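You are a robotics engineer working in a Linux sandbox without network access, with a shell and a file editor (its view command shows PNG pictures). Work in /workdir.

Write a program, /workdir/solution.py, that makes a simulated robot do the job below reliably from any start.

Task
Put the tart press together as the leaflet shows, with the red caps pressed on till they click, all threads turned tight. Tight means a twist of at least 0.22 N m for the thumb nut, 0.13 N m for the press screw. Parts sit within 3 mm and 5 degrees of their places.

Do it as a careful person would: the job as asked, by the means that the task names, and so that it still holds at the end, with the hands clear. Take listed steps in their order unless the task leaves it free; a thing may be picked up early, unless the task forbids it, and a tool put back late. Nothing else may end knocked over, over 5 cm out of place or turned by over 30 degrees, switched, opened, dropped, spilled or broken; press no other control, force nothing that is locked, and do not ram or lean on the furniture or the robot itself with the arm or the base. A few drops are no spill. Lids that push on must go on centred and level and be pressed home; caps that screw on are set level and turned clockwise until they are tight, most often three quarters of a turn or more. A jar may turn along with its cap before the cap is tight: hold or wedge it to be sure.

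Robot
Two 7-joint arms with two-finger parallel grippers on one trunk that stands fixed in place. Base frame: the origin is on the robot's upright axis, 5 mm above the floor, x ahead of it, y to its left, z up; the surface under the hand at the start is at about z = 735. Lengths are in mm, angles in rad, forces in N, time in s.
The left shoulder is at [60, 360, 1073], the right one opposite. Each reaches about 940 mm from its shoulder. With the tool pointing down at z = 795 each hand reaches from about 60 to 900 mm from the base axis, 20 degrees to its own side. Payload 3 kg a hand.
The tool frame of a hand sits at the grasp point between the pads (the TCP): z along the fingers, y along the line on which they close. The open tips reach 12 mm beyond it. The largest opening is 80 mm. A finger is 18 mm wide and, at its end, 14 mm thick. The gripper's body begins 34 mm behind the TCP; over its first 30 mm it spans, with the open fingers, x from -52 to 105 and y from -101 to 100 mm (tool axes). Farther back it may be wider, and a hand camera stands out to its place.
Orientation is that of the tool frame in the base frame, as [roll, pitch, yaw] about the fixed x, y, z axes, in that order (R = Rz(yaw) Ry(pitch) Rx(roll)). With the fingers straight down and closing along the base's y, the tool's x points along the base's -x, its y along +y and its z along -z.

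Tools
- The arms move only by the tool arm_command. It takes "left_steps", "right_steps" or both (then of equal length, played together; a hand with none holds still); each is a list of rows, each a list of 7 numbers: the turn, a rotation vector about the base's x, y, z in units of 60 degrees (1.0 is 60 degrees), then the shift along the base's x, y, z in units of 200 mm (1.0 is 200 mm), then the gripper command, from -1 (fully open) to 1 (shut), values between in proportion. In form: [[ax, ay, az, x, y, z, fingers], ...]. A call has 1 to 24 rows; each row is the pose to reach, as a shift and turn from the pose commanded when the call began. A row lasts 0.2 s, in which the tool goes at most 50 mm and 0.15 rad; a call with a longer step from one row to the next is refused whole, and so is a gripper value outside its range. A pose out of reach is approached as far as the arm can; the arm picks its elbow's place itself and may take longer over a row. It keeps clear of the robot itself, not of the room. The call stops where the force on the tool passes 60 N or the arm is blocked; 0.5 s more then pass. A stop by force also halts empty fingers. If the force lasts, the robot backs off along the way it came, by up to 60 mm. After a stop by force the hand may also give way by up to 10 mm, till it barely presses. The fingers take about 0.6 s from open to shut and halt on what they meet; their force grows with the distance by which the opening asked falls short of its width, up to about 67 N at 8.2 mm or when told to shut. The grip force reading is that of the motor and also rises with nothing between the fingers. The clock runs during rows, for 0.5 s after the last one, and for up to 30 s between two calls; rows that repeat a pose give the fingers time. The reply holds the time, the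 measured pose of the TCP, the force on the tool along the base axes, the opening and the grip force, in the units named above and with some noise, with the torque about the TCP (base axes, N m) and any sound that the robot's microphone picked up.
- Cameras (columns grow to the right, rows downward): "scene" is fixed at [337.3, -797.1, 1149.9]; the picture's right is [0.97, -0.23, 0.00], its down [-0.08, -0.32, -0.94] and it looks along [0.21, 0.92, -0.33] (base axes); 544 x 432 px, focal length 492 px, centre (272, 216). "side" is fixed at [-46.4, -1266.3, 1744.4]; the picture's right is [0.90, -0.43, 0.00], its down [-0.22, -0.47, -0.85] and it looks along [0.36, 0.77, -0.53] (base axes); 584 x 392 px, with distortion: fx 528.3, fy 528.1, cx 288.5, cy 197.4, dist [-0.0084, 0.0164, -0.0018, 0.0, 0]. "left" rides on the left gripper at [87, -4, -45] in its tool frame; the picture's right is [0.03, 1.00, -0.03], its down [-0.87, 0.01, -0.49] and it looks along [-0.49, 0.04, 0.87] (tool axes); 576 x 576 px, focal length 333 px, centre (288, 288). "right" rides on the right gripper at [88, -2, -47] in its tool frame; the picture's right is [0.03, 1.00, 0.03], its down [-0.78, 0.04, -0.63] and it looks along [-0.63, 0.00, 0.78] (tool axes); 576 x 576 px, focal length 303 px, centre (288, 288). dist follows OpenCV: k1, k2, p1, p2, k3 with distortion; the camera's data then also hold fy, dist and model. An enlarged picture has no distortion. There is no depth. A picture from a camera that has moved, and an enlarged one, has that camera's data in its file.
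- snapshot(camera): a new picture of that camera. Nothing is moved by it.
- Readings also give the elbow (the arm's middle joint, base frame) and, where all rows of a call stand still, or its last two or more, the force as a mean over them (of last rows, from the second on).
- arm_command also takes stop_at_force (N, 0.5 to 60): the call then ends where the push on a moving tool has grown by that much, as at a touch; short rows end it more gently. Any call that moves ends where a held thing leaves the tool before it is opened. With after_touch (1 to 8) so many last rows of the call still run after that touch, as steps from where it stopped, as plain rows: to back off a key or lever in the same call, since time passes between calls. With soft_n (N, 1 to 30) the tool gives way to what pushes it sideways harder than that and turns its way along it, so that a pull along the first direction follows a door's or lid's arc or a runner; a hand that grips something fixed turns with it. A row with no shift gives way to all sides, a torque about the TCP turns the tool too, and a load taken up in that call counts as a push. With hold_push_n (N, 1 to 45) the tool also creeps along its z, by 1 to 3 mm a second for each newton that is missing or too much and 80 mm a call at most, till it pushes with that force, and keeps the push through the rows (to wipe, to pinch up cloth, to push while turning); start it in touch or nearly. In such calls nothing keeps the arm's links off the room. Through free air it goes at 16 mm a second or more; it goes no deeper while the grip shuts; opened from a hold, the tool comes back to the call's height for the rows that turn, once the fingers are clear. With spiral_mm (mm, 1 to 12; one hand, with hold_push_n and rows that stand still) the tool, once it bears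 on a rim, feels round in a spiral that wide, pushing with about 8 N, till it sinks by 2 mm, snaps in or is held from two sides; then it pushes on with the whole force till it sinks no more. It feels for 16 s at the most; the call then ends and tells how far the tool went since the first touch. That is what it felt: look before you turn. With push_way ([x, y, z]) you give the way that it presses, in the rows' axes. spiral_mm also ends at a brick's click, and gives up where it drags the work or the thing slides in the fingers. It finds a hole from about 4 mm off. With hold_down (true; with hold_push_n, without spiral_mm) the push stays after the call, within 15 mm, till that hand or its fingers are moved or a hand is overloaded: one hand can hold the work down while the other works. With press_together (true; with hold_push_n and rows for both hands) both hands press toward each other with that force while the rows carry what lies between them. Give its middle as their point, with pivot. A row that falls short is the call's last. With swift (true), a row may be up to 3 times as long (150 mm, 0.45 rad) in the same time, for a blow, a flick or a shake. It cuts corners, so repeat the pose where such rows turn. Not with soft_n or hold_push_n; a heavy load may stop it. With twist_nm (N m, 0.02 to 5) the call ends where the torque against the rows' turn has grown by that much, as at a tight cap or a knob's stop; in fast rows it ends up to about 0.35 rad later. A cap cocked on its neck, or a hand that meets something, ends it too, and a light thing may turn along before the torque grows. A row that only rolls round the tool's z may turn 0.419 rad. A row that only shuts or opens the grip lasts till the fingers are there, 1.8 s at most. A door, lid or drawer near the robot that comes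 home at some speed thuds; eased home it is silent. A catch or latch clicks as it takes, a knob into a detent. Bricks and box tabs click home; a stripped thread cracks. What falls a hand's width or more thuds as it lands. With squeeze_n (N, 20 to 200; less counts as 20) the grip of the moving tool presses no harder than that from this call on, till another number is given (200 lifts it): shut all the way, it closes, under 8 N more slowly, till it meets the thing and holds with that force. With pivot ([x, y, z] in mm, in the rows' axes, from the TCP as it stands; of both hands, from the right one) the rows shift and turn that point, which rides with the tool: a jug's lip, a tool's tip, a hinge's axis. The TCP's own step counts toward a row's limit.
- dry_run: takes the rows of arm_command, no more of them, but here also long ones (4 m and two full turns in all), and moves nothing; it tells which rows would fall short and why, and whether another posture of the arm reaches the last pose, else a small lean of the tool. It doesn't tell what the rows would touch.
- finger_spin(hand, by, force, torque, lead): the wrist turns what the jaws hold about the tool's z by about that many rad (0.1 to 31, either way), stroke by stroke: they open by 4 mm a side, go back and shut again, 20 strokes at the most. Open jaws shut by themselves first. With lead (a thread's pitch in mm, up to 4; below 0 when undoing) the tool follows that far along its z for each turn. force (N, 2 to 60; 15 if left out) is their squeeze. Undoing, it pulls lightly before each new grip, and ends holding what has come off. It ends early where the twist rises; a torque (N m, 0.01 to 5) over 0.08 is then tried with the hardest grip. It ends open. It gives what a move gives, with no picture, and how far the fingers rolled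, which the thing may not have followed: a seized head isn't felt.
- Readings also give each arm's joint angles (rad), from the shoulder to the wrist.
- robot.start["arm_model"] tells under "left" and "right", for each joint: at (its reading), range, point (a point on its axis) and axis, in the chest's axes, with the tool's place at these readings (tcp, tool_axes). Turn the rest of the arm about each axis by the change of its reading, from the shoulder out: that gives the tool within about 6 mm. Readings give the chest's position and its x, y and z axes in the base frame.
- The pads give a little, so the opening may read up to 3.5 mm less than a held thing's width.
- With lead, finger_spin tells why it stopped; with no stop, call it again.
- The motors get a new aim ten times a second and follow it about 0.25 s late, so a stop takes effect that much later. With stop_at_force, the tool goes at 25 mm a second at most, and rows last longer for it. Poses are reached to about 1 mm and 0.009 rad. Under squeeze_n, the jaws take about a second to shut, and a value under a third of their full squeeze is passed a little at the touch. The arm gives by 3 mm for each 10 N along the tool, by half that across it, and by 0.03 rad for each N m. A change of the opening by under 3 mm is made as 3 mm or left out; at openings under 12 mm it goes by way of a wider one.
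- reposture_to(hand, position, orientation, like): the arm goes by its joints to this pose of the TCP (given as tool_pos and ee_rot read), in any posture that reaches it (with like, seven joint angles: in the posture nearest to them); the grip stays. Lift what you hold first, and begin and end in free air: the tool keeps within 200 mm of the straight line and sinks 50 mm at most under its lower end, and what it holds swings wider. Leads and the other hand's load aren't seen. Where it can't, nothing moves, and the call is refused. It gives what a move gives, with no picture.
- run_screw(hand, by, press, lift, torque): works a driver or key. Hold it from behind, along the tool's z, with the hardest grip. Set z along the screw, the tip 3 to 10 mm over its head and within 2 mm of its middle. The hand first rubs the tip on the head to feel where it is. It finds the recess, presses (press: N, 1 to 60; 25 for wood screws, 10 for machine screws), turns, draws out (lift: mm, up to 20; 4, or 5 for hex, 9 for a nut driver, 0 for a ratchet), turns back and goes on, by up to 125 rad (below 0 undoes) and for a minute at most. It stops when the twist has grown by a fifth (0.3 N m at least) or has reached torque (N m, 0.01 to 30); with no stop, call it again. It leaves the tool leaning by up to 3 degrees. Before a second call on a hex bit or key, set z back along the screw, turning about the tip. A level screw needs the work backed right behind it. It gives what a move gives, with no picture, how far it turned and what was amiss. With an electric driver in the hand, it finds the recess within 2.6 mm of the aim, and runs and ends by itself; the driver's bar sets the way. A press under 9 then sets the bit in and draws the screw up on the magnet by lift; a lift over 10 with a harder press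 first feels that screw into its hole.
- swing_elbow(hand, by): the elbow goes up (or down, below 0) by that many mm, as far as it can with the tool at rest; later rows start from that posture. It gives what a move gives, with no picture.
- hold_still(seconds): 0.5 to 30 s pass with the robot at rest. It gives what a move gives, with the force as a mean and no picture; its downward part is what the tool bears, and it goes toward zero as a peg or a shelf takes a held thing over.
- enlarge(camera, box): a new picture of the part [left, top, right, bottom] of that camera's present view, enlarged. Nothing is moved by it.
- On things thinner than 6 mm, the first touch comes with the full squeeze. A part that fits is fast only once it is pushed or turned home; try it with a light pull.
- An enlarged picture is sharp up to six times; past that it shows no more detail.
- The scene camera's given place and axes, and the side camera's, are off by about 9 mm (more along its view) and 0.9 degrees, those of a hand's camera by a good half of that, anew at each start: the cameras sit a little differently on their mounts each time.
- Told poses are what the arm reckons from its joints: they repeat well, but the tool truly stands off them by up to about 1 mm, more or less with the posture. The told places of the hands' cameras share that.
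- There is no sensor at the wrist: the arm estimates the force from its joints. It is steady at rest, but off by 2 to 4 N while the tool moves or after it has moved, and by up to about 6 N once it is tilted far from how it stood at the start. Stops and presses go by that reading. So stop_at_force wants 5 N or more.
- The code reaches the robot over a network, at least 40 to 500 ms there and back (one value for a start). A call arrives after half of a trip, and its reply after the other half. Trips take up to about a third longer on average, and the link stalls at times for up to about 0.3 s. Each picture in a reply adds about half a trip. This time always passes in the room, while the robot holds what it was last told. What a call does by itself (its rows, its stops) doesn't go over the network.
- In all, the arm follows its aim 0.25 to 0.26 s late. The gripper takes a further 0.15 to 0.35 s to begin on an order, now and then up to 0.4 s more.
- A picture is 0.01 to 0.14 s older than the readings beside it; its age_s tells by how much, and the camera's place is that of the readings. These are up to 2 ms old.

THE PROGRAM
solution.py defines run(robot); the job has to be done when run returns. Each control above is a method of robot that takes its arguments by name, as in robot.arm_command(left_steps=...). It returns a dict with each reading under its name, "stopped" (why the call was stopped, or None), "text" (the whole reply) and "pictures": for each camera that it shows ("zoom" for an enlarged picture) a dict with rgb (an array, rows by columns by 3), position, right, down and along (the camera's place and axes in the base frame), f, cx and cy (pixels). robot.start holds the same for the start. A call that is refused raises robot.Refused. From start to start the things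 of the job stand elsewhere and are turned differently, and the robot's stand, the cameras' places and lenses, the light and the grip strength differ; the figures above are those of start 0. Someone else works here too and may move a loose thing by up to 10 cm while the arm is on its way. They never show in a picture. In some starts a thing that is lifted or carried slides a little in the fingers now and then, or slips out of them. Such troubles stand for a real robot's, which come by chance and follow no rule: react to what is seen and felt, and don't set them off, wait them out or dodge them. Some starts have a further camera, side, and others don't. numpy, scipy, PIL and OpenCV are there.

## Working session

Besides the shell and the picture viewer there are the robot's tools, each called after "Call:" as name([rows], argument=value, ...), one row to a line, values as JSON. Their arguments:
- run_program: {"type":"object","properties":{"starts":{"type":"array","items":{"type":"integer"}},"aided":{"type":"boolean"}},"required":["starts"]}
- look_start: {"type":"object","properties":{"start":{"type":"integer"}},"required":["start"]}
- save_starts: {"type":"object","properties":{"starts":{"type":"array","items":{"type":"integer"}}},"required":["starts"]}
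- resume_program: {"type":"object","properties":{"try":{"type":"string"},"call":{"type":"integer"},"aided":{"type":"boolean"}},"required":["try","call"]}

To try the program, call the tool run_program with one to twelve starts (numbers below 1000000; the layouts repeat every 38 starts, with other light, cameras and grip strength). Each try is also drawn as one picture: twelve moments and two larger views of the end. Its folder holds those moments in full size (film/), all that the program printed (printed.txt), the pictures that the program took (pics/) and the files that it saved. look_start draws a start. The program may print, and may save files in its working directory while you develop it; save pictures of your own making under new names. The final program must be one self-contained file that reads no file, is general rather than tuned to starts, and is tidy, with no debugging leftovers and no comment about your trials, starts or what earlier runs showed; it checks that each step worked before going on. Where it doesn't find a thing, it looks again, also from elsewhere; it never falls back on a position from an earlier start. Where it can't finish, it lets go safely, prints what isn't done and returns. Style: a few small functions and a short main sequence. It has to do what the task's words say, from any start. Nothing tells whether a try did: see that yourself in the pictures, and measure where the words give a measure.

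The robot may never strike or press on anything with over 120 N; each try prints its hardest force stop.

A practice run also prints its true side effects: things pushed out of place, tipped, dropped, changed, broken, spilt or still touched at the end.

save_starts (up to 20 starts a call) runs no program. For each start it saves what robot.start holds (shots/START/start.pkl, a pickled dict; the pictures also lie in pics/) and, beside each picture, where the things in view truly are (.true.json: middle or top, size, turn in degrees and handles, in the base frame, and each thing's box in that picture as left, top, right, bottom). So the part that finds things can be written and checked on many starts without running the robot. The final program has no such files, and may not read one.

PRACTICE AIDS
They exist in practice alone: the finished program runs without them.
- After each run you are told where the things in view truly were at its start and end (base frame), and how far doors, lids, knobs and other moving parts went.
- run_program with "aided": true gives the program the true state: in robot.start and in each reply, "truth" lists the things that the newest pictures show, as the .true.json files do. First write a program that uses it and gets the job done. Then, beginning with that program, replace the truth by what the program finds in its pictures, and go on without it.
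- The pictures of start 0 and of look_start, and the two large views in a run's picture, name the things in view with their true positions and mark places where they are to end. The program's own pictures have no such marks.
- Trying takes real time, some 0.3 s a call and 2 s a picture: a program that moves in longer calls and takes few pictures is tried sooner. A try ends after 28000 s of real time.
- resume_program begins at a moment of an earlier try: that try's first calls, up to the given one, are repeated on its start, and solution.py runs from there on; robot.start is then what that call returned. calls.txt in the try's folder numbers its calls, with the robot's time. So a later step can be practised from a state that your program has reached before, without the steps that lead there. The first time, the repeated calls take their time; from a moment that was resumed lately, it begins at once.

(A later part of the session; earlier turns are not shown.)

View /tmp/a.png

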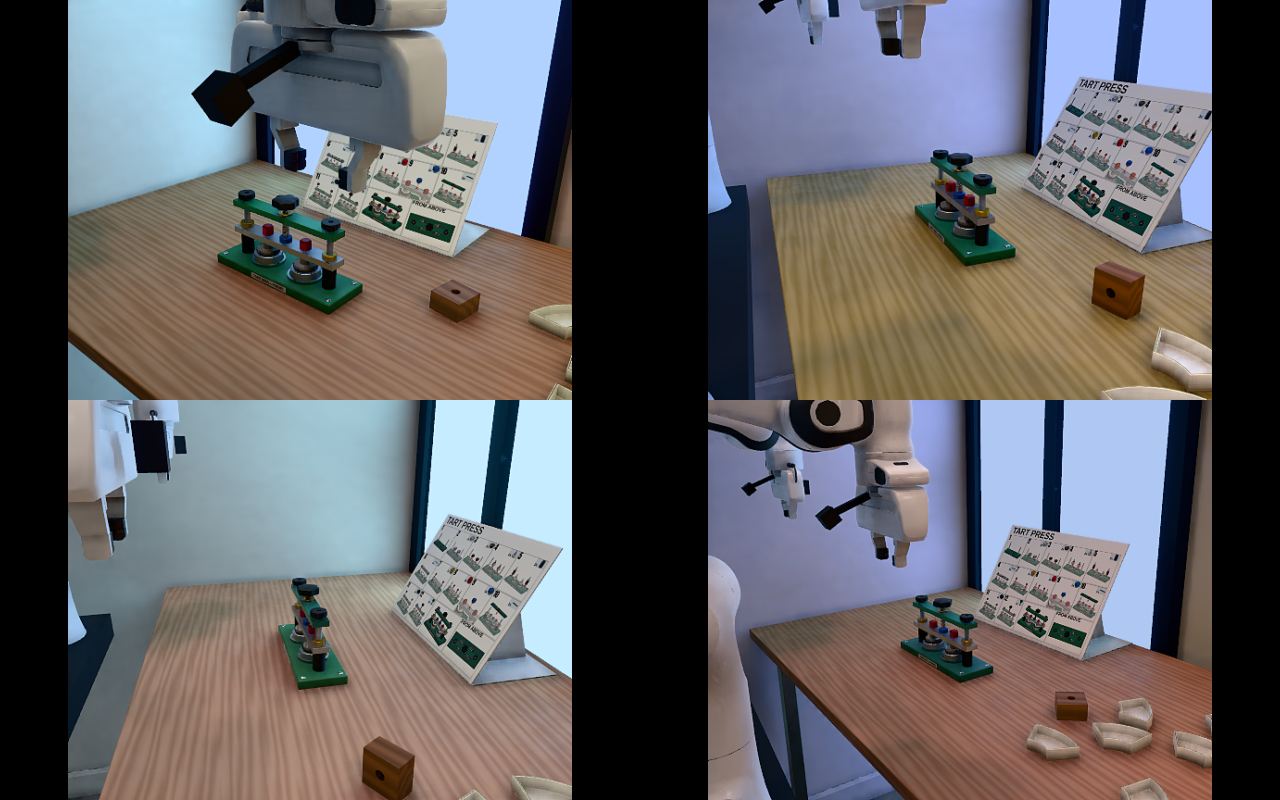

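Call:
run_program(starts=[33,34,35,36,37])

```text
start 33: the program ran to its end; ended at 3883 s after 1119 calls; force stops 0; side effects: none; picture: runs/053_start33/film.png
truly, at the start (base frame, mm): press die middle [451.0, 131.0, 749.0], turned -178.0 degrees; fluted tart tin middle [488.0, 468.0, 749.0], turned -65.0 degrees; press plunger middle [584.0, -298.0, 769.0], turned -23.0 degrees; stop sleeve middle [502.0, 253.0, 762.0], turned -126.0 degrees; guide bush middle [631.0, -93.0, 750.0], turned -93.0 degrees; press die middle [739.0, -197.0, 749.0], turned 115.0 degrees; fluted tart tin middle [688.0, 354.0, 749.0], turned -27.0 degrees; press plunger middle [393.0, 77.0, 769.0], turned 16.0 degrees; stop sleeve middle [437.0, 13.0, 762.0], turned -40.0 degrees; guide bush middle [508.0, -55.0, 750.0], turned -32.0 degrees; ram bar middle [666.0, 69.0, 746.0], turned -93.0 degrees; thrust pad middle [806.0, -199.0, 749.0], turned 124.0 degrees; press bridge middle [752.0, 22.0, 748.0], turned -89.0 degrees; plunger cap middle [657.0, -188.0, 749.0], turned -169.0 degrees; thumb nut middle [488.0, -243.0, 748.0], turned -150.0 degrees; plunger cap middle [434.0, -93.0, 749.0], turned 19.0 degrees
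truly, at the end (base frame, mm): press die middle [572.0, 132.0, 769.0], turned 49.0 degrees; fluted tart tin middle [577.0, 36.0, 775.0], turned -2.0 degrees; press plunger middle [578.0, 36.0, 798.0], turned 41.0 degrees; stop sleeve middle [581.0, -21.0, 782.0], turned -111.0 degrees; guide bush middle [568.0, 189.0, 816.0], turned -4.0 degrees; press die middle [577.0, 36.0, 769.0], turned 178.0 degrees; fluted tart tin middle [572.0, 132.0, 775.0], turned -82.0 degrees; press plunger middle [572.0, 132.0, 798.0], turned -41.0 degrees; stop sleeve middle [568.0, 189.0, 782.0], turned -39.0 degrees; guide bush middle [581.0, -20.0, 816.0], turned -50.0 degrees; ram bar middle [575.0, 84.0, 810.0], turned 93.0 degrees; thrust pad middle [574.0, 84.0, 817.0], turned 77.0 degrees; press bridge middle [574.0, 85.0, 867.0], turned -87.0 degrees; plunger cap middle [578.0, 36.0, 826.0], turned -45.0 degrees; thumb nut middle [568.0, 189.0, 879.0], turned -101.0 degrees; plunger cap middle [572.0, 132.0, 826.0], turned -32.0 degrees
Looking again: the screw is not where it was.
The tart press is put together.

start 34: the program ran to its end; ended at 2314 s after 936 calls; force stops 0; side effects: none; picture: runs/053_start34/film.png
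truly, at the start (base frame, mm): press die middle [594.0, 381.0, 754.0], turned 89.0 degrees; fluted tart tin middle [700.0, 472.0, 753.0], turned -29.0 degrees; press plunger middle [647.0, 28.0, 772.0], turned -56.0 degrees; stop sleeve middle [644.0, -73.0, 766.0], turned -47.0 degrees; guide bush middle [633.0, 182.0, 754.0], turned -116.0 degrees; press die middle [414.0, 456.0, 754.0], turned 93.0 degrees; fluted tart tin middle [485.0, 12.0, 753.0], turned -40.0 degrees; press plunger middle [442.0, 195.0, 772.0], turned -131.0 degrees; stop sleeve middle [699.0, 380.0, 766.0], turned -43.0 degrees; guide bush middle [673.0, -224.0, 754.0], turned 110.0 degrees; ram bar middle [683.0, 181.0, 750.0], turned -92.0 degrees; thrust pad middle [791.0, 562.0, 753.0], turned 149.0 degrees; press bridge middle [760.0, 200.0, 752.0], turned -93.0 degrees; plunger cap middle [488.0, 137.0, 753.0], turned -175.0 degrees; thumb nut middle [733.0, -7.0, 752.0], turned -148.0 degrees; plunger cap middle [446.0, 73.0, 753.0], turned 38.0 degrees
truly, at the end (base frame, mm): press die middle [569.0, 156.0, 772.0], turned -115.0 degrees; fluted tart tin middle [575.0, 247.0, 778.0], turned -91.0 degrees; press plunger middle [569.0, 156.0, 800.0], turned -11.0 degrees; stop sleeve middle [578.0, 301.0, 785.0], turned -58.0 degrees; guide bush middle [578.0, 301.0, 817.0], turned -24.0 degrees; press die middle [574.0, 247.0, 772.0], turned 10.0 degrees; fluted tart tin middle [569.0, 156.0, 778.0], turned 15.0 degrees; press plunger middle [575.0, 247.0, 800.0], turned 165.0 degrees; stop sleeve middle [565.0, 103.0, 785.0], turned -41.0 degrees; guide bush middle [566.0, 102.0, 817.0], turned 112.0 degrees; ram bar middle [572.0, 202.0, 812.0], turned -93.0 degrees; thrust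 pad middle [571.0, 201.0, 818.0], turned -159.0 degrees; press bridge middle [572.0, 202.0, 866.0], turned 86.0 degrees; plunger cap middle [569.0, 156.0, 826.0], turned -98.0 degrees; thumb nut middle [565.0, 102.0, 877.0], turned 137.0 degrees; plunger cap middle [575.0, 247.0, 826.0], turned -20.0 degrees
Looking again: the tin is not between the fingers.
The tart press is put together.

start 35: the program ran to its end; ended at 2306 s after 1046 calls; force stops 1, the hardest at 60 N; side effects: none; picture: runs/053_start35/film.png
truly, at the start (base frame, mm): press die middle [691.0, -136.0, 759.0], turned -3.0 degrees; fluted tart tin middle [736.0, 356.0, 759.0], turned 68.0 degrees; press plunger middle [616.0, 395.0, 778.0], turned -8.0 degrees; stop sleeve middle [458.0, -198.0, 771.0], turned -137.0 degrees; guide bush middle [513.0, 316.0, 760.0], turned 64.0 degrees; press die middle [442.0, 352.0, 759.0], turned -130.0 degrees; fluted tart tin middle [391.0, -114.0, 759.0], turned -95.0 degrees; press plunger middle [676.0, 458.0, 778.0], turned -89.0 degrees; stop sleeve middle [837.0, -145.0, 771.0], turned 66.0 degrees; guide bush middle [450.0, -90.0, 760.0], turned 42.0 degrees; ram bar middle [780.0, 168.0, 756.0], turned 87.0 degrees; thrust pad middle [378.0, -169.0, 759.0], turned -87.0 degrees; press bridge middle [689.0, 150.0, 758.0], turned 99.0 degrees; plunger cap middle [443.0, 177.0, 759.0], turned -50.0 degrees; thumb nut middle [453.0, 122.0, 758.0], turned 30.0 degrees; plunger cap middle [771.0, -100.0, 759.0], turned -117.0 degrees
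truly, at the end (base frame, mm): press die middle [578.0, 74.0, 778.0], turned 57.0 degrees; fluted tart tin middle [578.0, 74.0, 783.0], turned 123.0 degrees; press plunger middle [579.0, 74.0, 806.0], turned 47.0 degrees; stop sleeve middle [574.0, 20.0, 790.0], turned -134.0 degrees; guide bush middle [574.0, 20.0, 823.0], turned 63.0 degrees; press die middle [585.0, 165.0, 778.0], turned 166.0 degrees; fluted tart tin middle [585.0, 165.0, 783.0], turned 170.0 degrees; press plunger middle [585.0, 165.0, 806.0], turned -153.0 degrees; stop sleeve middle [589.0, 220.0, 790.0], turned 176.0 degrees; guide bush middle [589.0, 219.0, 823.0], turned 44.0 degrees; ram bar middle [581.0, 119.0, 817.0], turned 86.0 degrees; thrust pad middle [581.0, 119.0, 824.0], turned -36.0 degrees; press bridge middle [582.0, 120.0, 872.0], turned 86.0 degrees; plunger cap middle [585.0, 165.0, 832.0], turned -83.0 degrees; thumb nut middle [589.0, 219.0, 883.0], turned -42.0 degrees; plunger cap middle [579.0, 74.0, 832.0], turned -57.0 degrees
Looking again: the pad is not in its place.
The tart press is put together.

start 36: the program ran to its end; ended at 4282 s after 2133 calls; force stops 0; side effects: none; picture: runs/053_start36/film.png
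truly, at the start (base frame, mm): press die middle [611.0, -273.0, 757.0], turned 31.0 degrees; fluted tart tin middle [831.0, 144.0, 757.0], turned 174.0 degrees; press plunger middle [605.0, 377.0, 777.0], turned -134.0 degrees; stop sleeve middle [728.0, -204.0, 770.0], turned 26.0 degrees; guide bush middle [537.0, 261.0, 758.0], turned 52.0 degrees; press die middle [535.0, -8.0, 757.0], turned 128.0 degrees; fluted tart tin middle [829.0, -284.0, 757.0], turned 3.0 degrees; press plunger middle [702.0, -257.0, 777.0], turned -46.0 degrees; stop sleeve middle [709.0, 162.0, 770.0], turned 1.0 degrees; guide bush middle [521.0, -283.0, 758.0], turned 160.0 degrees; ram bar middle [740.0, -28.0, 754.0], turned -91.0 degrees; thrust pad middle [476.0, -286.0, 757.0], turned -10.0 degrees; press bridge middle [810.0, -84.0, 756.0], turned -107.0 degrees; plunger cap middle [719.0, 365.0, 757.0], turned 14.0 degrees; thumb nut middle [467.0, -55.0, 756.0], turned 34.0 degrees; plunger cap middle [793.0, -346.0, 757.0], turned -104.0 degrees
truly, at the end (base frame, mm): press die middle [627.0, -103.0, 777.0], turned 53.0 degrees; fluted tart tin middle [1036.0, 153.0, 757.0], turned 110.0 degrees; press plunger middle [605.0, 377.0, 777.0], turned -134.0 degrees; stop sleeve middle [728.0, -204.0, 770.0], turned 26.0 degrees; guide bush middle [537.0, 261.0, 758.0], turned 52.0 degrees; press die middle [632.0, -8.0, 777.0], turned 65.0 degrees; fluted tart tin middle [627.0, -103.0, 782.0], turned 55.0 degrees; press plunger middle [702.0, -257.0, 777.0], turned -46.0 degrees; stop sleeve middle [499.0, 0.0, 770.0], turned 1.0 degrees; guide bush middle [521.0, -283.0, 758.0], turned 160.0 degrees; ram bar middle [380.0, 2.0, 754.0], turned 45.0 degrees; thrust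 pad middle [476.0, -286.0, 757.0], turned -10.0 degrees; press bridge middle [810.0, -84.0, 756.0], turned -107.0 degrees; plunger cap middle [719.0, 365.0, 757.0], turned 14.0 degrees; thumb nut middle [467.0, -55.0, 756.0], turned 34.0 degrees; plunger cap middle [793.0, -346.0, 757.0], turned -104.0 degrees
Looking again: the tin slipped out of the fingers.
Looking again: the tin is not where it was.
Looking again: the tin is not where it was.
Looking again: the tin is not where it was.
Looking again: the tin is not between the fingers.
Looking again: the fingers missed the tin.
Looking again: the tin is not where it was.
Looking again: the tin is not between the fingers.
Looking again: the tin is not where it was.
Looking again: the tin is not where it was.
Looking again: the tin is not where it was.
Looking again: the tin is not where it was.
Stopped: the tin is not between the fingers. Not done: tin, plunger, sleeve, ram bar, bush, cap, pad, bridge, nut, screw.

start 37: the program ran to its end; ended at 2050 s after 939 calls; force stops 0; side effects: none; picture: runs/053_start37/film.png
truly, at the start (base frame, mm): press die middle [486.0, 115.0, 747.0], turned 151.0 degrees; fluted tart tin middle [717.0, -91.0, 746.0], turned -11.0 degrees; press plunger middle [714.0, -185.0, 766.0], turned -160.0 degrees; stop sleeve middle [588.0, 236.0, 759.0], turned 158.0 degrees; guide bush middle [508.0, -153.0, 748.0], turned -8.0 degrees; press die middle [567.0, -323.0, 747.0], turned -74.0 degrees; fluted tart tin middle [643.0, -119.0, 746.0], turned 121.0 degrees; press plunger middle [820.0, -98.0, 766.0], turned -16.0 degrees; stop sleeve middle [417.0, 68.0, 759.0], turned -164.0 degrees; guide bush middle [481.0, -61.0, 748.0], turned 89.0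 degrees; ram bar middle [715.0, 130.0, 743.0], turned 103.0 degrees; thrust pad middle [683.0, -41.0, 746.0], turned -66.0 degrees; press bridge middle [805.0, 64.0, 745.0], turned -76.0 degrees; plunger cap middle [671.0, -326.0, 746.0], turned 87.0 degrees; thumb nut middle [678.0, 318.0, 745.0], turned 171.0 degrees; plunger cap middle [450.0, 235.0, 746.0], turned 161.0 degrees
truly, at the end (base frame, mm): press die middle [609.0, 98.0, 766.0], turned 97.0 degrees; fluted tart tin middle [618.0, 6.0, 771.0], turned 104.0 degrees; press plunger middle [618.0, 6.0, 794.0], turned -94.0 degrees; stop sleeve middle [624.0, -49.0, 778.0], turned -158.0 degrees; guide bush middle [623.0, -48.0, 811.0], turned -9.0 degrees; press die middle [618.0, 6.0, 766.0], turned -9.0 degrees; fluted tart tin middle [608.0, 98.0, 771.0], turned -78.0 degrees; press plunger middle [609.0, 98.0, 794.0], turned -70.0 degrees; stop sleeve middle [604.0, 153.0, 778.0], turned -163.0 degrees; guide bush middle [603.0, 153.0, 811.0], turned 90.0 degrees; ram bar middle [613.0, 52.0, 806.0], turned 96.0 degrees; thrust pad middle [613.0, 52.0, 812.0], turned 145.0 degrees; press bridge middle [613.0, 53.0, 861.0], turned -84.0 degrees; plunger cap middle [618.0, 6.0, 821.0], turned 147.0 degrees; thumb nut middle [624.0, -48.0, 872.0], turned 106.0 degrees; plunger cap middle [609.0, 98.0, 821.0], turned 112.0 degrees
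The tart press is put together.
```

```bash
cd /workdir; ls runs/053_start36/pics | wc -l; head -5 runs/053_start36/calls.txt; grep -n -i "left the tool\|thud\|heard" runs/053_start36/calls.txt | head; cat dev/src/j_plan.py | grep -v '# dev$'
```

```text
1064
1 2.3 s reposture_to
2 4.5 s reposture_to
3 6.6 s reposture_to
4 7.9 s arm_command
5 8.1 s snapshot
# ---------------------------------------------------------------- planning

LEANS = (0, 0.2, -0.2, 0.35, -0.35, 0.5, -0.5, 0.65, -0.65)
ROUND = [yawed(angle) for angle in np.radians(range(0, 360, 5))]
STEEP = 0.45        # cosine of the hand's greatest tilt
SLACK = 9           # by so much the jaws are wider than a part as they come and go
RUN_UP = 5          # so far from a bar the fingers come down to push it
HOPELESS = 100      # the cost of a job that has gone wrong three times
FIRST_TURN = 0.8    # by so much a part is turned into its thread before it is let go


@dataclass
class Job:
    """An arm takes hold of a part with its hand at one pose, and lets go with it at another."""
    action: str
    cost: float
    arm: Arm
    part: Thing
    width: float
    take: np.ndarray
    leave: np.ndarray
    place: np.ndarray       # the part's pose at the end


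def cheapest(jobs):
    return min((job for job in jobs if job.cost < HOPELESS), key=lambda job: job.cost, default=None)


def hand_gap(pose, opening, points):
    """How far a hand stays from the points; below zero where it runs into them."""
    boxes, near = hand_boxes(opening), apply(inv(pose), points)
    near = near[(abs(near - (25, 0, -120)) < (125, 135, 165)).all(1)][:, None]
    gaps = np.maximum(boxes[:, 0] - near, near - boxes[:, 1])
    return (norm(np.maximum(gaps, 0), axis=2) + np.minimum(gaps.max(2), 0)).min(initial=30)


def tips_height(pose, opening):
    return (pose @ rise(12))[2, 3] - abs(pose[2, :2]) @ (9, opening / 2 + 15)


def room(scene, pose, balls, opening, points):
    """How far a hand and its arm stay from the points, and, but for the fingers, from table and wall."""
    corners, high = apply(pose, HAND_CORNERS), points[points[:, 2] > balls[:, 2].min() - 90]
    return min(hand_gap(pose, opening, points), cdist(balls, high).min(initial=92) - 62,
               corners[:, 2].min() - scene.table, -apply(inv(scene.wall), corners)[:, 1].max(),
               balls[:, 2].min() - scene.table - 70, -apply(inv(scene.wall), balls)[:, 1].max() - 70)


def costs(scene, arm, poses, width, points):
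    """How awkward it is to come down to each of the hand poses; infinite where it cannot be done."""
    poses, found = np.array(poses), np.full(len(poses), np.inf)
    points = points[cKDTree(poses[:, :2, 3]).query(points[:, :2])[0] < 400]
    joints, strains = arm.links.solve(poses)
    balls, parked = arm.links.balls(joints), scene.other(arm).rest[:2, 3]
    apart = np.minimum(norm(poses[:, :2, 3] - parked, axis=1), norm(balls[..., :2] - parked, axis=2).min(1) + 50)
    strains = np.max([strains, arm.links.solve(rise(120) @ poses)[1], 1 + STEEP + poses[:, 2, 2], (400 - apart) / 150], 0)
    for n, (pose, strain) in enumerate(zip(poses, strains)):
        if strain < 1 and (gap := room(scene, pose, balls[n], width + SLACK, points)) > 1.5:
            found[n] = strain ** 2 + 12 / min(gap, 15) + 0.05 * pose[0, 0] + 3 * (1 + pose[2, 2])
    return found + 4 * sum(norm((poses - snag) / (1, 1, 1, 30), axis=(1, 2)) < 1 for snag in scene.snags) ** 3


def swept(costs, angle):
    """The costs of turning clockwise by that angle, given those of poses that go ROUND."""
    rounds = costs.reshape(-1, len(ROUND))
    return np.max([np.roll(rounds, n, 1) for n in range(int(angle / 2 / np.pi * len(ROUND)) + 1)], 0).ravel()


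def grip_at(tips, lean, offset):
    """The hand's pose with its fingertips at that height; a lean above zero raises the camera."""
    height = max(tips + 5, 5 * np.cos(lean) + 9 * abs(np.sin(lean)) + 1)
    return frame((offset, 0, height), (0, lean, 0)) @ rise(7) @ DOWN


def grip_on(scene, name, lean, offset=0):
    """The hand's pose in the frame of a part that it grips."""
    return grip_at(KINDS[name].tips * scene.scale, lean, offset)


def tips_on(place, lean):
    """The hand's pose with its fingertips resting on the place."""
    return place @ pitched(lean) @ frame((-8 * np.sign(lean), 0, 12)) @ DOWN


def turns(part, count):
    """The turns about its axis that leave a part the same, and its y axis level."""
    up = part.pose[2, :3]
    if part.shape.boxes or abs(up[2]) > 0.97:
        return [yawed(angle) for angle in np.linspace(0, 2 * np.pi, 2 if part.shape.boxes else count, False)]
    return [yawed(np.arctan2(up[1], up[0]) + half) for half in (0, np.pi)]


def takes_on(scene, part, count, leans=None, offsets=(0,)):
    """Hand poses for gripping the part, from so many sides; at its usual lean unless others are given."""
    return [part.pose @ turn @ grip_on(scene, part.name, lean, offset) for turn, lean, offset in
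            product(turns(part, count), leans or [KINDS[part.name].lean], offsets)]


def any_grips(scene, part):
    """All poses of the hand on the part in the first of its turns, in lists by the part's width there."""
    shifts = product(range(-30, 31, 15) if part.shape.boxes else (0, -3, 3), (0, 3.5, 7) if part.name == "plunger" else (0,))
    yield scene.width(part), [yawed(half) @ rise(z) @ grip_on(scene, part.name, lean, x) for half, (x, z), lean in
                                   product((0, np.pi), shifts, spread(-np.pi, np.pi, 0.079))]
    if abs(part.pose[2, 2]) < 0.5:      # it lies, so its end faces can be gripped
        radius, top = part.shape.turned[0][1][-1]
        out, bottom = np.multiply((14, 57), scene.scale) if part.name == "screw" else (max(radius - 10, 0), 0)
        rim = frame((out, 0, (bottom + top) / 2), (0, np.pi / 2, 0))
        yield top - bottom, [rim @ yawed(side) @ pitched(lean) @ rise(7) @ DOWN
                             for side, lean in product((-np.pi / 2, np.pi / 2), LEANS)]


def usable_grips(part, width, grips, poses):
    """Those grips, raised as needed, at which only the pads touch the part, and nothing the floor in any of its poses."""
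    poses = [rise(-part.put(pose).cloud[:, 2].min()) @ pose for pose in poses]
    for grip in grips:
        for pose in poses:
            grip = inv(pose) @ rise(max(1.7 - tips_height(pose @ grip, width + SLACK), 0)) @ pose @ grip
        if all(hand[2, 2] < -STEEP and apply(hand, HAND_CORNERS)[:, 2].min() > 2 for hand in poses @ grip):
            x, y, z = apply(inv(grip), part.shape.cloud).T
            pinched = y * (abs(x) < 8) * (abs(z - 3) < 8.5)
            if np.ptp(pinched) > width - 4 and hand_gap(grip, width + 3, part.shape.cloud) > 0:
                yield grip


def drop(scene, name):
    """How far a part slides down its post by itself, since the post's top would meet the palm."""
    kind = KINDS[name]
    return max((POST_TOP - kind.level - kind.tips) * scene.scale - 42, 0) * (kind.seats == POSTS)


def mounting_jobs(scene, part):
    """The ways to bring the part straight to a free seat."""
    name, width, points = part.name, scene.width(part), scene.obstacles(part)
    seats = [rise(drop(scene, name)) @ scene.seat(name, x) for x in scene.free_seats(name)]
    takes = takes_on(scene, part, len(ROUND))
    leaves = [pose for seat in seats for pose in takes_on(scene, part.put(seat), len(ROUND))]
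    high = points[points[:, 2] > seats[0][2, 3] + KINDS[name].tips * scene.scale + 1]
    for arm in scene.arms:
        first = costs(scene, arm, takes, width, points)
        second = costs(scene, arm, leaves, width, high)
        if KINDS[name].lead:
            second = swept(second, FIRST_TURN)
        yield Job("mount", first.min() + second.min() + norm(arm.pose[:3, 3] - part.at) / 1000,
                  arm, part, width, takes[first.argmin()], leaves[second.argmin()],
                  seats[second.argmin() * len(seats) // len(leaves)])


def passing_grips(scene, bar):
    """A grip on each half of a bar, which leave room for each other."""
    return takes_on(scene, bar, 2, [0], [-50])


def turning_jobs(scene, bar):
    """The ways to take up a bar that lies on its back, or to push over one that stands on its edge."""
    width, points = scene.width(bar), scene.obstacles(bar)
    if width > bar.shape.height:
        for arm, take in product(scene.arms, passing_grips(scene, bar)):
            yield Job("turn", costs(scene, arm, [take], width, points).max(), arm, bar, width, take, take, bar.pose)
    else:
        for arm, sign, side in product(scene.arms, (-1, 1), (-np.pi / 2, np.pi / 2)):
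            *ends, place = (bar.pose @ frame((0, sign * y, 0)) for y in (-23, 8, 25))
            hands = ends @ rise(20) @ yawed(side) @ grip_on(scene, bar.name, 0)
            cost = costs(scene, arm, hands, 0, points).max() + 50 / gaps_at(scene, bar, [place])[0].clip(1, 50)
            yield Job("push", cost, arm, bar, 0, *hands, place)


def gaps_at(scene, part, places):
    """How far the part would stay from all else at each of the places, as seen from above."""
    tree = cKDTree(scene.obstacles(part)[:, :2])
    return np.array([tree.query(apply(place, part.shape.cloud[::3])[:, :2])[0].min() for place in places])


def handiness(scene, part, places, **how):
    """What it would cost each arm to take the part from each of the places."""
    takes = [take for place in places for take in takes_on(scene, part.put(place), 4, **how)]
    return np.array([costs(scene, arm, takes, scene.width(part), scene.obstacles(part)).reshape(len(places), -1).min(1)
                     for arm in scene.arms])


def shifting_jobs(scene, action, part, width, grips, paths, later):
    """The jobs that lead the part along one of these paths of poses; later is what it costs to go on from there."""
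    points, sides = scene.obstacles(part), turns(part, 36)
    sides = sides[:len(sides) // 2] if action == "move" else [np.eye(4)]
    takes = np.array([[part.pose @ side @ grip for side in sides] for grip in grips])
    levers = norm((takes @ rise(7))[..., :2, 3] - part.middle[:2], axis=2)
    for arm in scene.arms:
        first = costs(scene, arm, takes.reshape(-1, 4, 4), width, points).reshape(levers.shape) + np.sqrt(levers) / 4
        merit = first.min(1) + 5 * (paths[0, -1] @ grips)[:, 2, 2]
        for n in merit.argsort()[:min(8, np.isfinite(merit).sum())]:
            hands = paths @ grips[n]
            if action == "push":        # the hand follows the spot that it touches, and does not swing with the bar
                hands[:] = takes[n, 0]
                hands[..., 3] += (paths - part.pose) @ grips[n][:, 3].clip(-112, 112)
            second = costs(scene, arm, hands.reshape(-1, 4, 4), width, points).reshape(len(paths), -1).max(1) + later
            yield Job(action, first[n].min() + second.min(), arm, part, width,
                      takes[n, first[n].argmin()], hands[second.argmin(), -1], paths[second.argmin(), -1])


def roomy_places(scene, part, tilt):
    """Poses on the table for the part at that tilt, and what it costs to go on from each."""
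    cloud = apply(pitched(-tilt), part.shape.cloud)
    rest = frame((-cloud[:, 0].mean(), 0, scene.table - cloud[:, 2].min()), (0, -tilt, 0))
    places = np.array([frame((x, y, 0), (0, 0, turn)) @ rest for x, y, turn in
                       product(range(380, 741, 40), range(-400, 401, 40), np.arange(8) * np.pi / 4)])
    gaps = gaps_at(scene, part, places)
    remote = norm(places[:, :2, 3] - (480, 0), axis=1) / 200 + 100 / gaps.clip(1, 80)
    chosen = [n for n in remote.argsort() if gaps[n] > 20 and norm(places[n, :3, 3] - part.at) > 60][:200]
    leans = [tilt - 0.42] if tilt > 0.5 and part.name != "screw" else None      # as needed to stand it up
    return places[chosen], remote[chosen] + handiness(scene, part, places[chosen], leans=leans).clip(0, 8).sum(0)


def moving_jobs(scene, part):
    """The ways to carry the part to a roomy place, and turn it toward its usual pose as far as the hand can go."""
    now, usual = np.arccos(part.pose[2, 2].clip(-1, 1)), 1.27 * (part.name == "screw")
    tipping = [tilt for tilt in (0.15, 0.3, 0.42, 1.2, 1.57, 1.7, 1.8, 1.9) if usual < tilt < now - 0.5]
    for tilt in [usual, *tipping, *[now] * bool(tipping)]:
        jobs = []
        for width, grips in any_grips(scene, part):
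            if grips := list(usable_grips(part, width, grips, [part.pose @ turns(part, 1)[0], pitched(-tilt)])):
                places, later = roomy_places(scene, part, tilt)
                jobs += shifting_jobs(scene, "move", part, width, grips, places[:, None], later)
        if cheapest(jobs):
            break
    return jobs


def sliding_jobs(scene, action, part, width, takes, slides):
    """The jobs that bring a part to a handier place by one of these slides, each a shift and a turn."""
    paths = np.array([[frame(shift * share) @ part.pose @ yawed(turn * share) for share in np.linspace(0, 1, 9)]
                      for shift, turn in [(np.zeros(3), 0), *slides]])
    gaps = gaps_at(scene, part, paths.reshape(-1, 4, 4)).reshape(len(paths), -1)
    free = gaps.min(1) >= min(gaps[0, 0] - 1, 6)
    ends = paths[free, -1]
    reach = np.array([cdist(part.put(end).cloud[:, :2], [arm.shoulder for arm in scene.arms]).min() for end in ends])
    later = np.min([*handiness(scene, part, ends), *8 + handiness(scene, part, ends, offsets=(-110, 110)),
                    20 + (reach - 750).clip(0) / 5], 0)
    later += 30 / gaps[free, -1].clip(5, 25) + norm(ends[:, :3, 3] - part.at, axis=1) / 100
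    if chosen := [n for n in later.argsort()[:12] if later[n] < later[0] - 1]:
        yield from shifting_jobs(scene, action, part, width, inv(part.pose) @ takes, paths[free][chosen, ::2], later[chosen])


def pinches_on(part, width):
    """Hand poses from all sides, at which the pads get hold of some of the part and do not squeeze it out."""
    cloud, foot = part.cloud, frame((*part.middle[:2], part.cloud[:, 2].min()))
    grips = [grip_at(*how) for how in product((2, 15, 28), spread(-1, 1, 0.2), spread(-20, 20, 5))]
    for turn, grip in product(ROUND[::2], grips):
        x, y, z = apply(inv(foot @ turn @ grip), cloud).T
        inner, outer = (y[(abs(x) < size) & (abs(z - 3) < size)] for size in (6, 11))
        if len(inner) > 5 and np.ptp(outer) < np.ptp(inner) + 4:
            take = foot @ turn @ grip @ frame((0, (inner.min() + inner.max()) / 2, 0))
            if hand_gap(take, width + 3, cloud) > 0:
                yield take


def raking_jobs(scene, part):
    """The ways to pinch a small part, and drag it nearer or to where there is more room."""
    width = min(2 * norm((part.cloud - part.middle)[:, :2], axis=1).max(), 70)
    if takes := list(pinches_on(part, width)):
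        yield from sliding_jobs(scene, "drag", part, width, takes, product(circle(0, 55, 0, 24)[0], [0]))


def dragging_jobs(scene, bar):
    """The ways to drag a bar over the table by any stretch of it."""
    skew = np.arctan(np.tan(turn_of(scene.base.pose @ inv(bar.pose))[2])).clip(-0.4, 0.4)
    takes = takes_on(scene, bar, 2, LEANS, spread(-117, 117, 10) * scene.scale)
    return sliding_jobs(scene, "drag", bar, scene.width(bar), takes, product(level_shifts(90, 15), (0, skew)))


def pushing_jobs(scene, bar):
    """The ways to push a bar: at an end, at the middle of a side, or near the end of a side, which swings it round."""
    for (axis, width, end), sign in product([(0, 0, 0), (1, 60, 0), *product([1], (0, 70), (-1, 1))], (-1, 1)):
        way, aside, takes = sign * bar.pose[:3, axis], end * width * 2 / 3, []     # aside: only one finger pushes
        for side, skew, lean in product((-1, 1), spread(-0.45, 0.45, 0.15) if end else (0,), LEANS):
            finger = 11 * np.cos(skew) + (8 if aside else 19) * abs(np.sin(skew)) if axis else 19
            start = frame(-way * (bar.shape.boxes[0][1, axis] + finger + RUN_UP) + end * 112 * bar.pose[:3, 0])
            takes.append(start @ bar.pose @ yawed(side * np.pi / 2 + skew) @ frame((0, -side * aside, 0)) @ grip_at(2, lean, 0))
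        slides = [(way * far, sign * end * far / 55) for far in (range(5, 31, 5) if end else range(15, 200, 15))]
        yield from sliding_jobs(scene, "push", bar, width, takes, slides)


def next_job(scene, name):
    """Mount a part of that name if one is at hand; else bring it to hand; else clear what hems it in."""
    fallen = [part for part in scene.loose if overlap(part, scene.base) > 0.5]
    parts = fallen or [part for part in scene.loose if part.name == name]
    if not parts:
        raise Trouble(f"no {name} is to be seen")
    if job := cheapest(job for part in parts if part.name == name
                       for job in (turning_jobs if scene.is_upset(part) else mounting_jobs)(scene, part)):
        return job
    gaps = {part: min(cdist(part.cloud, wanted.cloud).min() for wanted in parts) for part in scene.loose}
    for part in sorted((part for part in gaps if gaps[part] < 100), key=gaps.get):
        for kinds in [(moving_jobs, dragging_jobs, pushing_jobs)] if part.shape.boxes else [(moving_jobs,), (raking_jobs,)]:
            if job := cheapest(job for jobs in kinds for job in jobs(scene, part)):
                return job
    raise Trouble(f"the {name} is out of the hands' reach")


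def travel(scene, arm, goal, **options):
    """Go up, across and down to the goal; a load is carried as low as leaves room. The other arm goes to rest first."""
    def ends(height):
        return [rise(max(scene.table + height - pose[2, 3], 0)) @ pose for pose in (arm.aim, goal)]

    other, points = scene.other(arm), scene.obstacles()
    if goal is not arm.rest and norm(other.pose - other.rest) > 10:
        travel(scene, other, other.rest)
    tree, lowest = cKDTree(points), 140 if arm.load or arm.links.solve(ends(230))[1].max() > 1 else 230
    for height in range(lowest, 360, 30):
        up, over = ends(height)
        joints = np.linspace(*arm.links.solve([up, over])[0], 30)
        path = arm.links.forward(joints)[0]
        if all(room(scene, pose, balls, arm.opening, points) > 20
               and (not arm.load or tree.query(apply(pose, arm.load.cloud[::3]))[0].min() > 20)
               for pose, balls in zip(path, arm.links.balls(joints))):
            break
    if arm.links.solve([over])[1][0] > 2:
        raise Trouble(f"the {arm.side} arm has no clear way")
    arm.go(up)
    try:
        arm.swing(over)
    except Refusal:         # too wide a sweep for one move
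        for pose in [*path[7:-3:7], over]:
            arm.swing(pose)
    arm.go(goal, **options)
```

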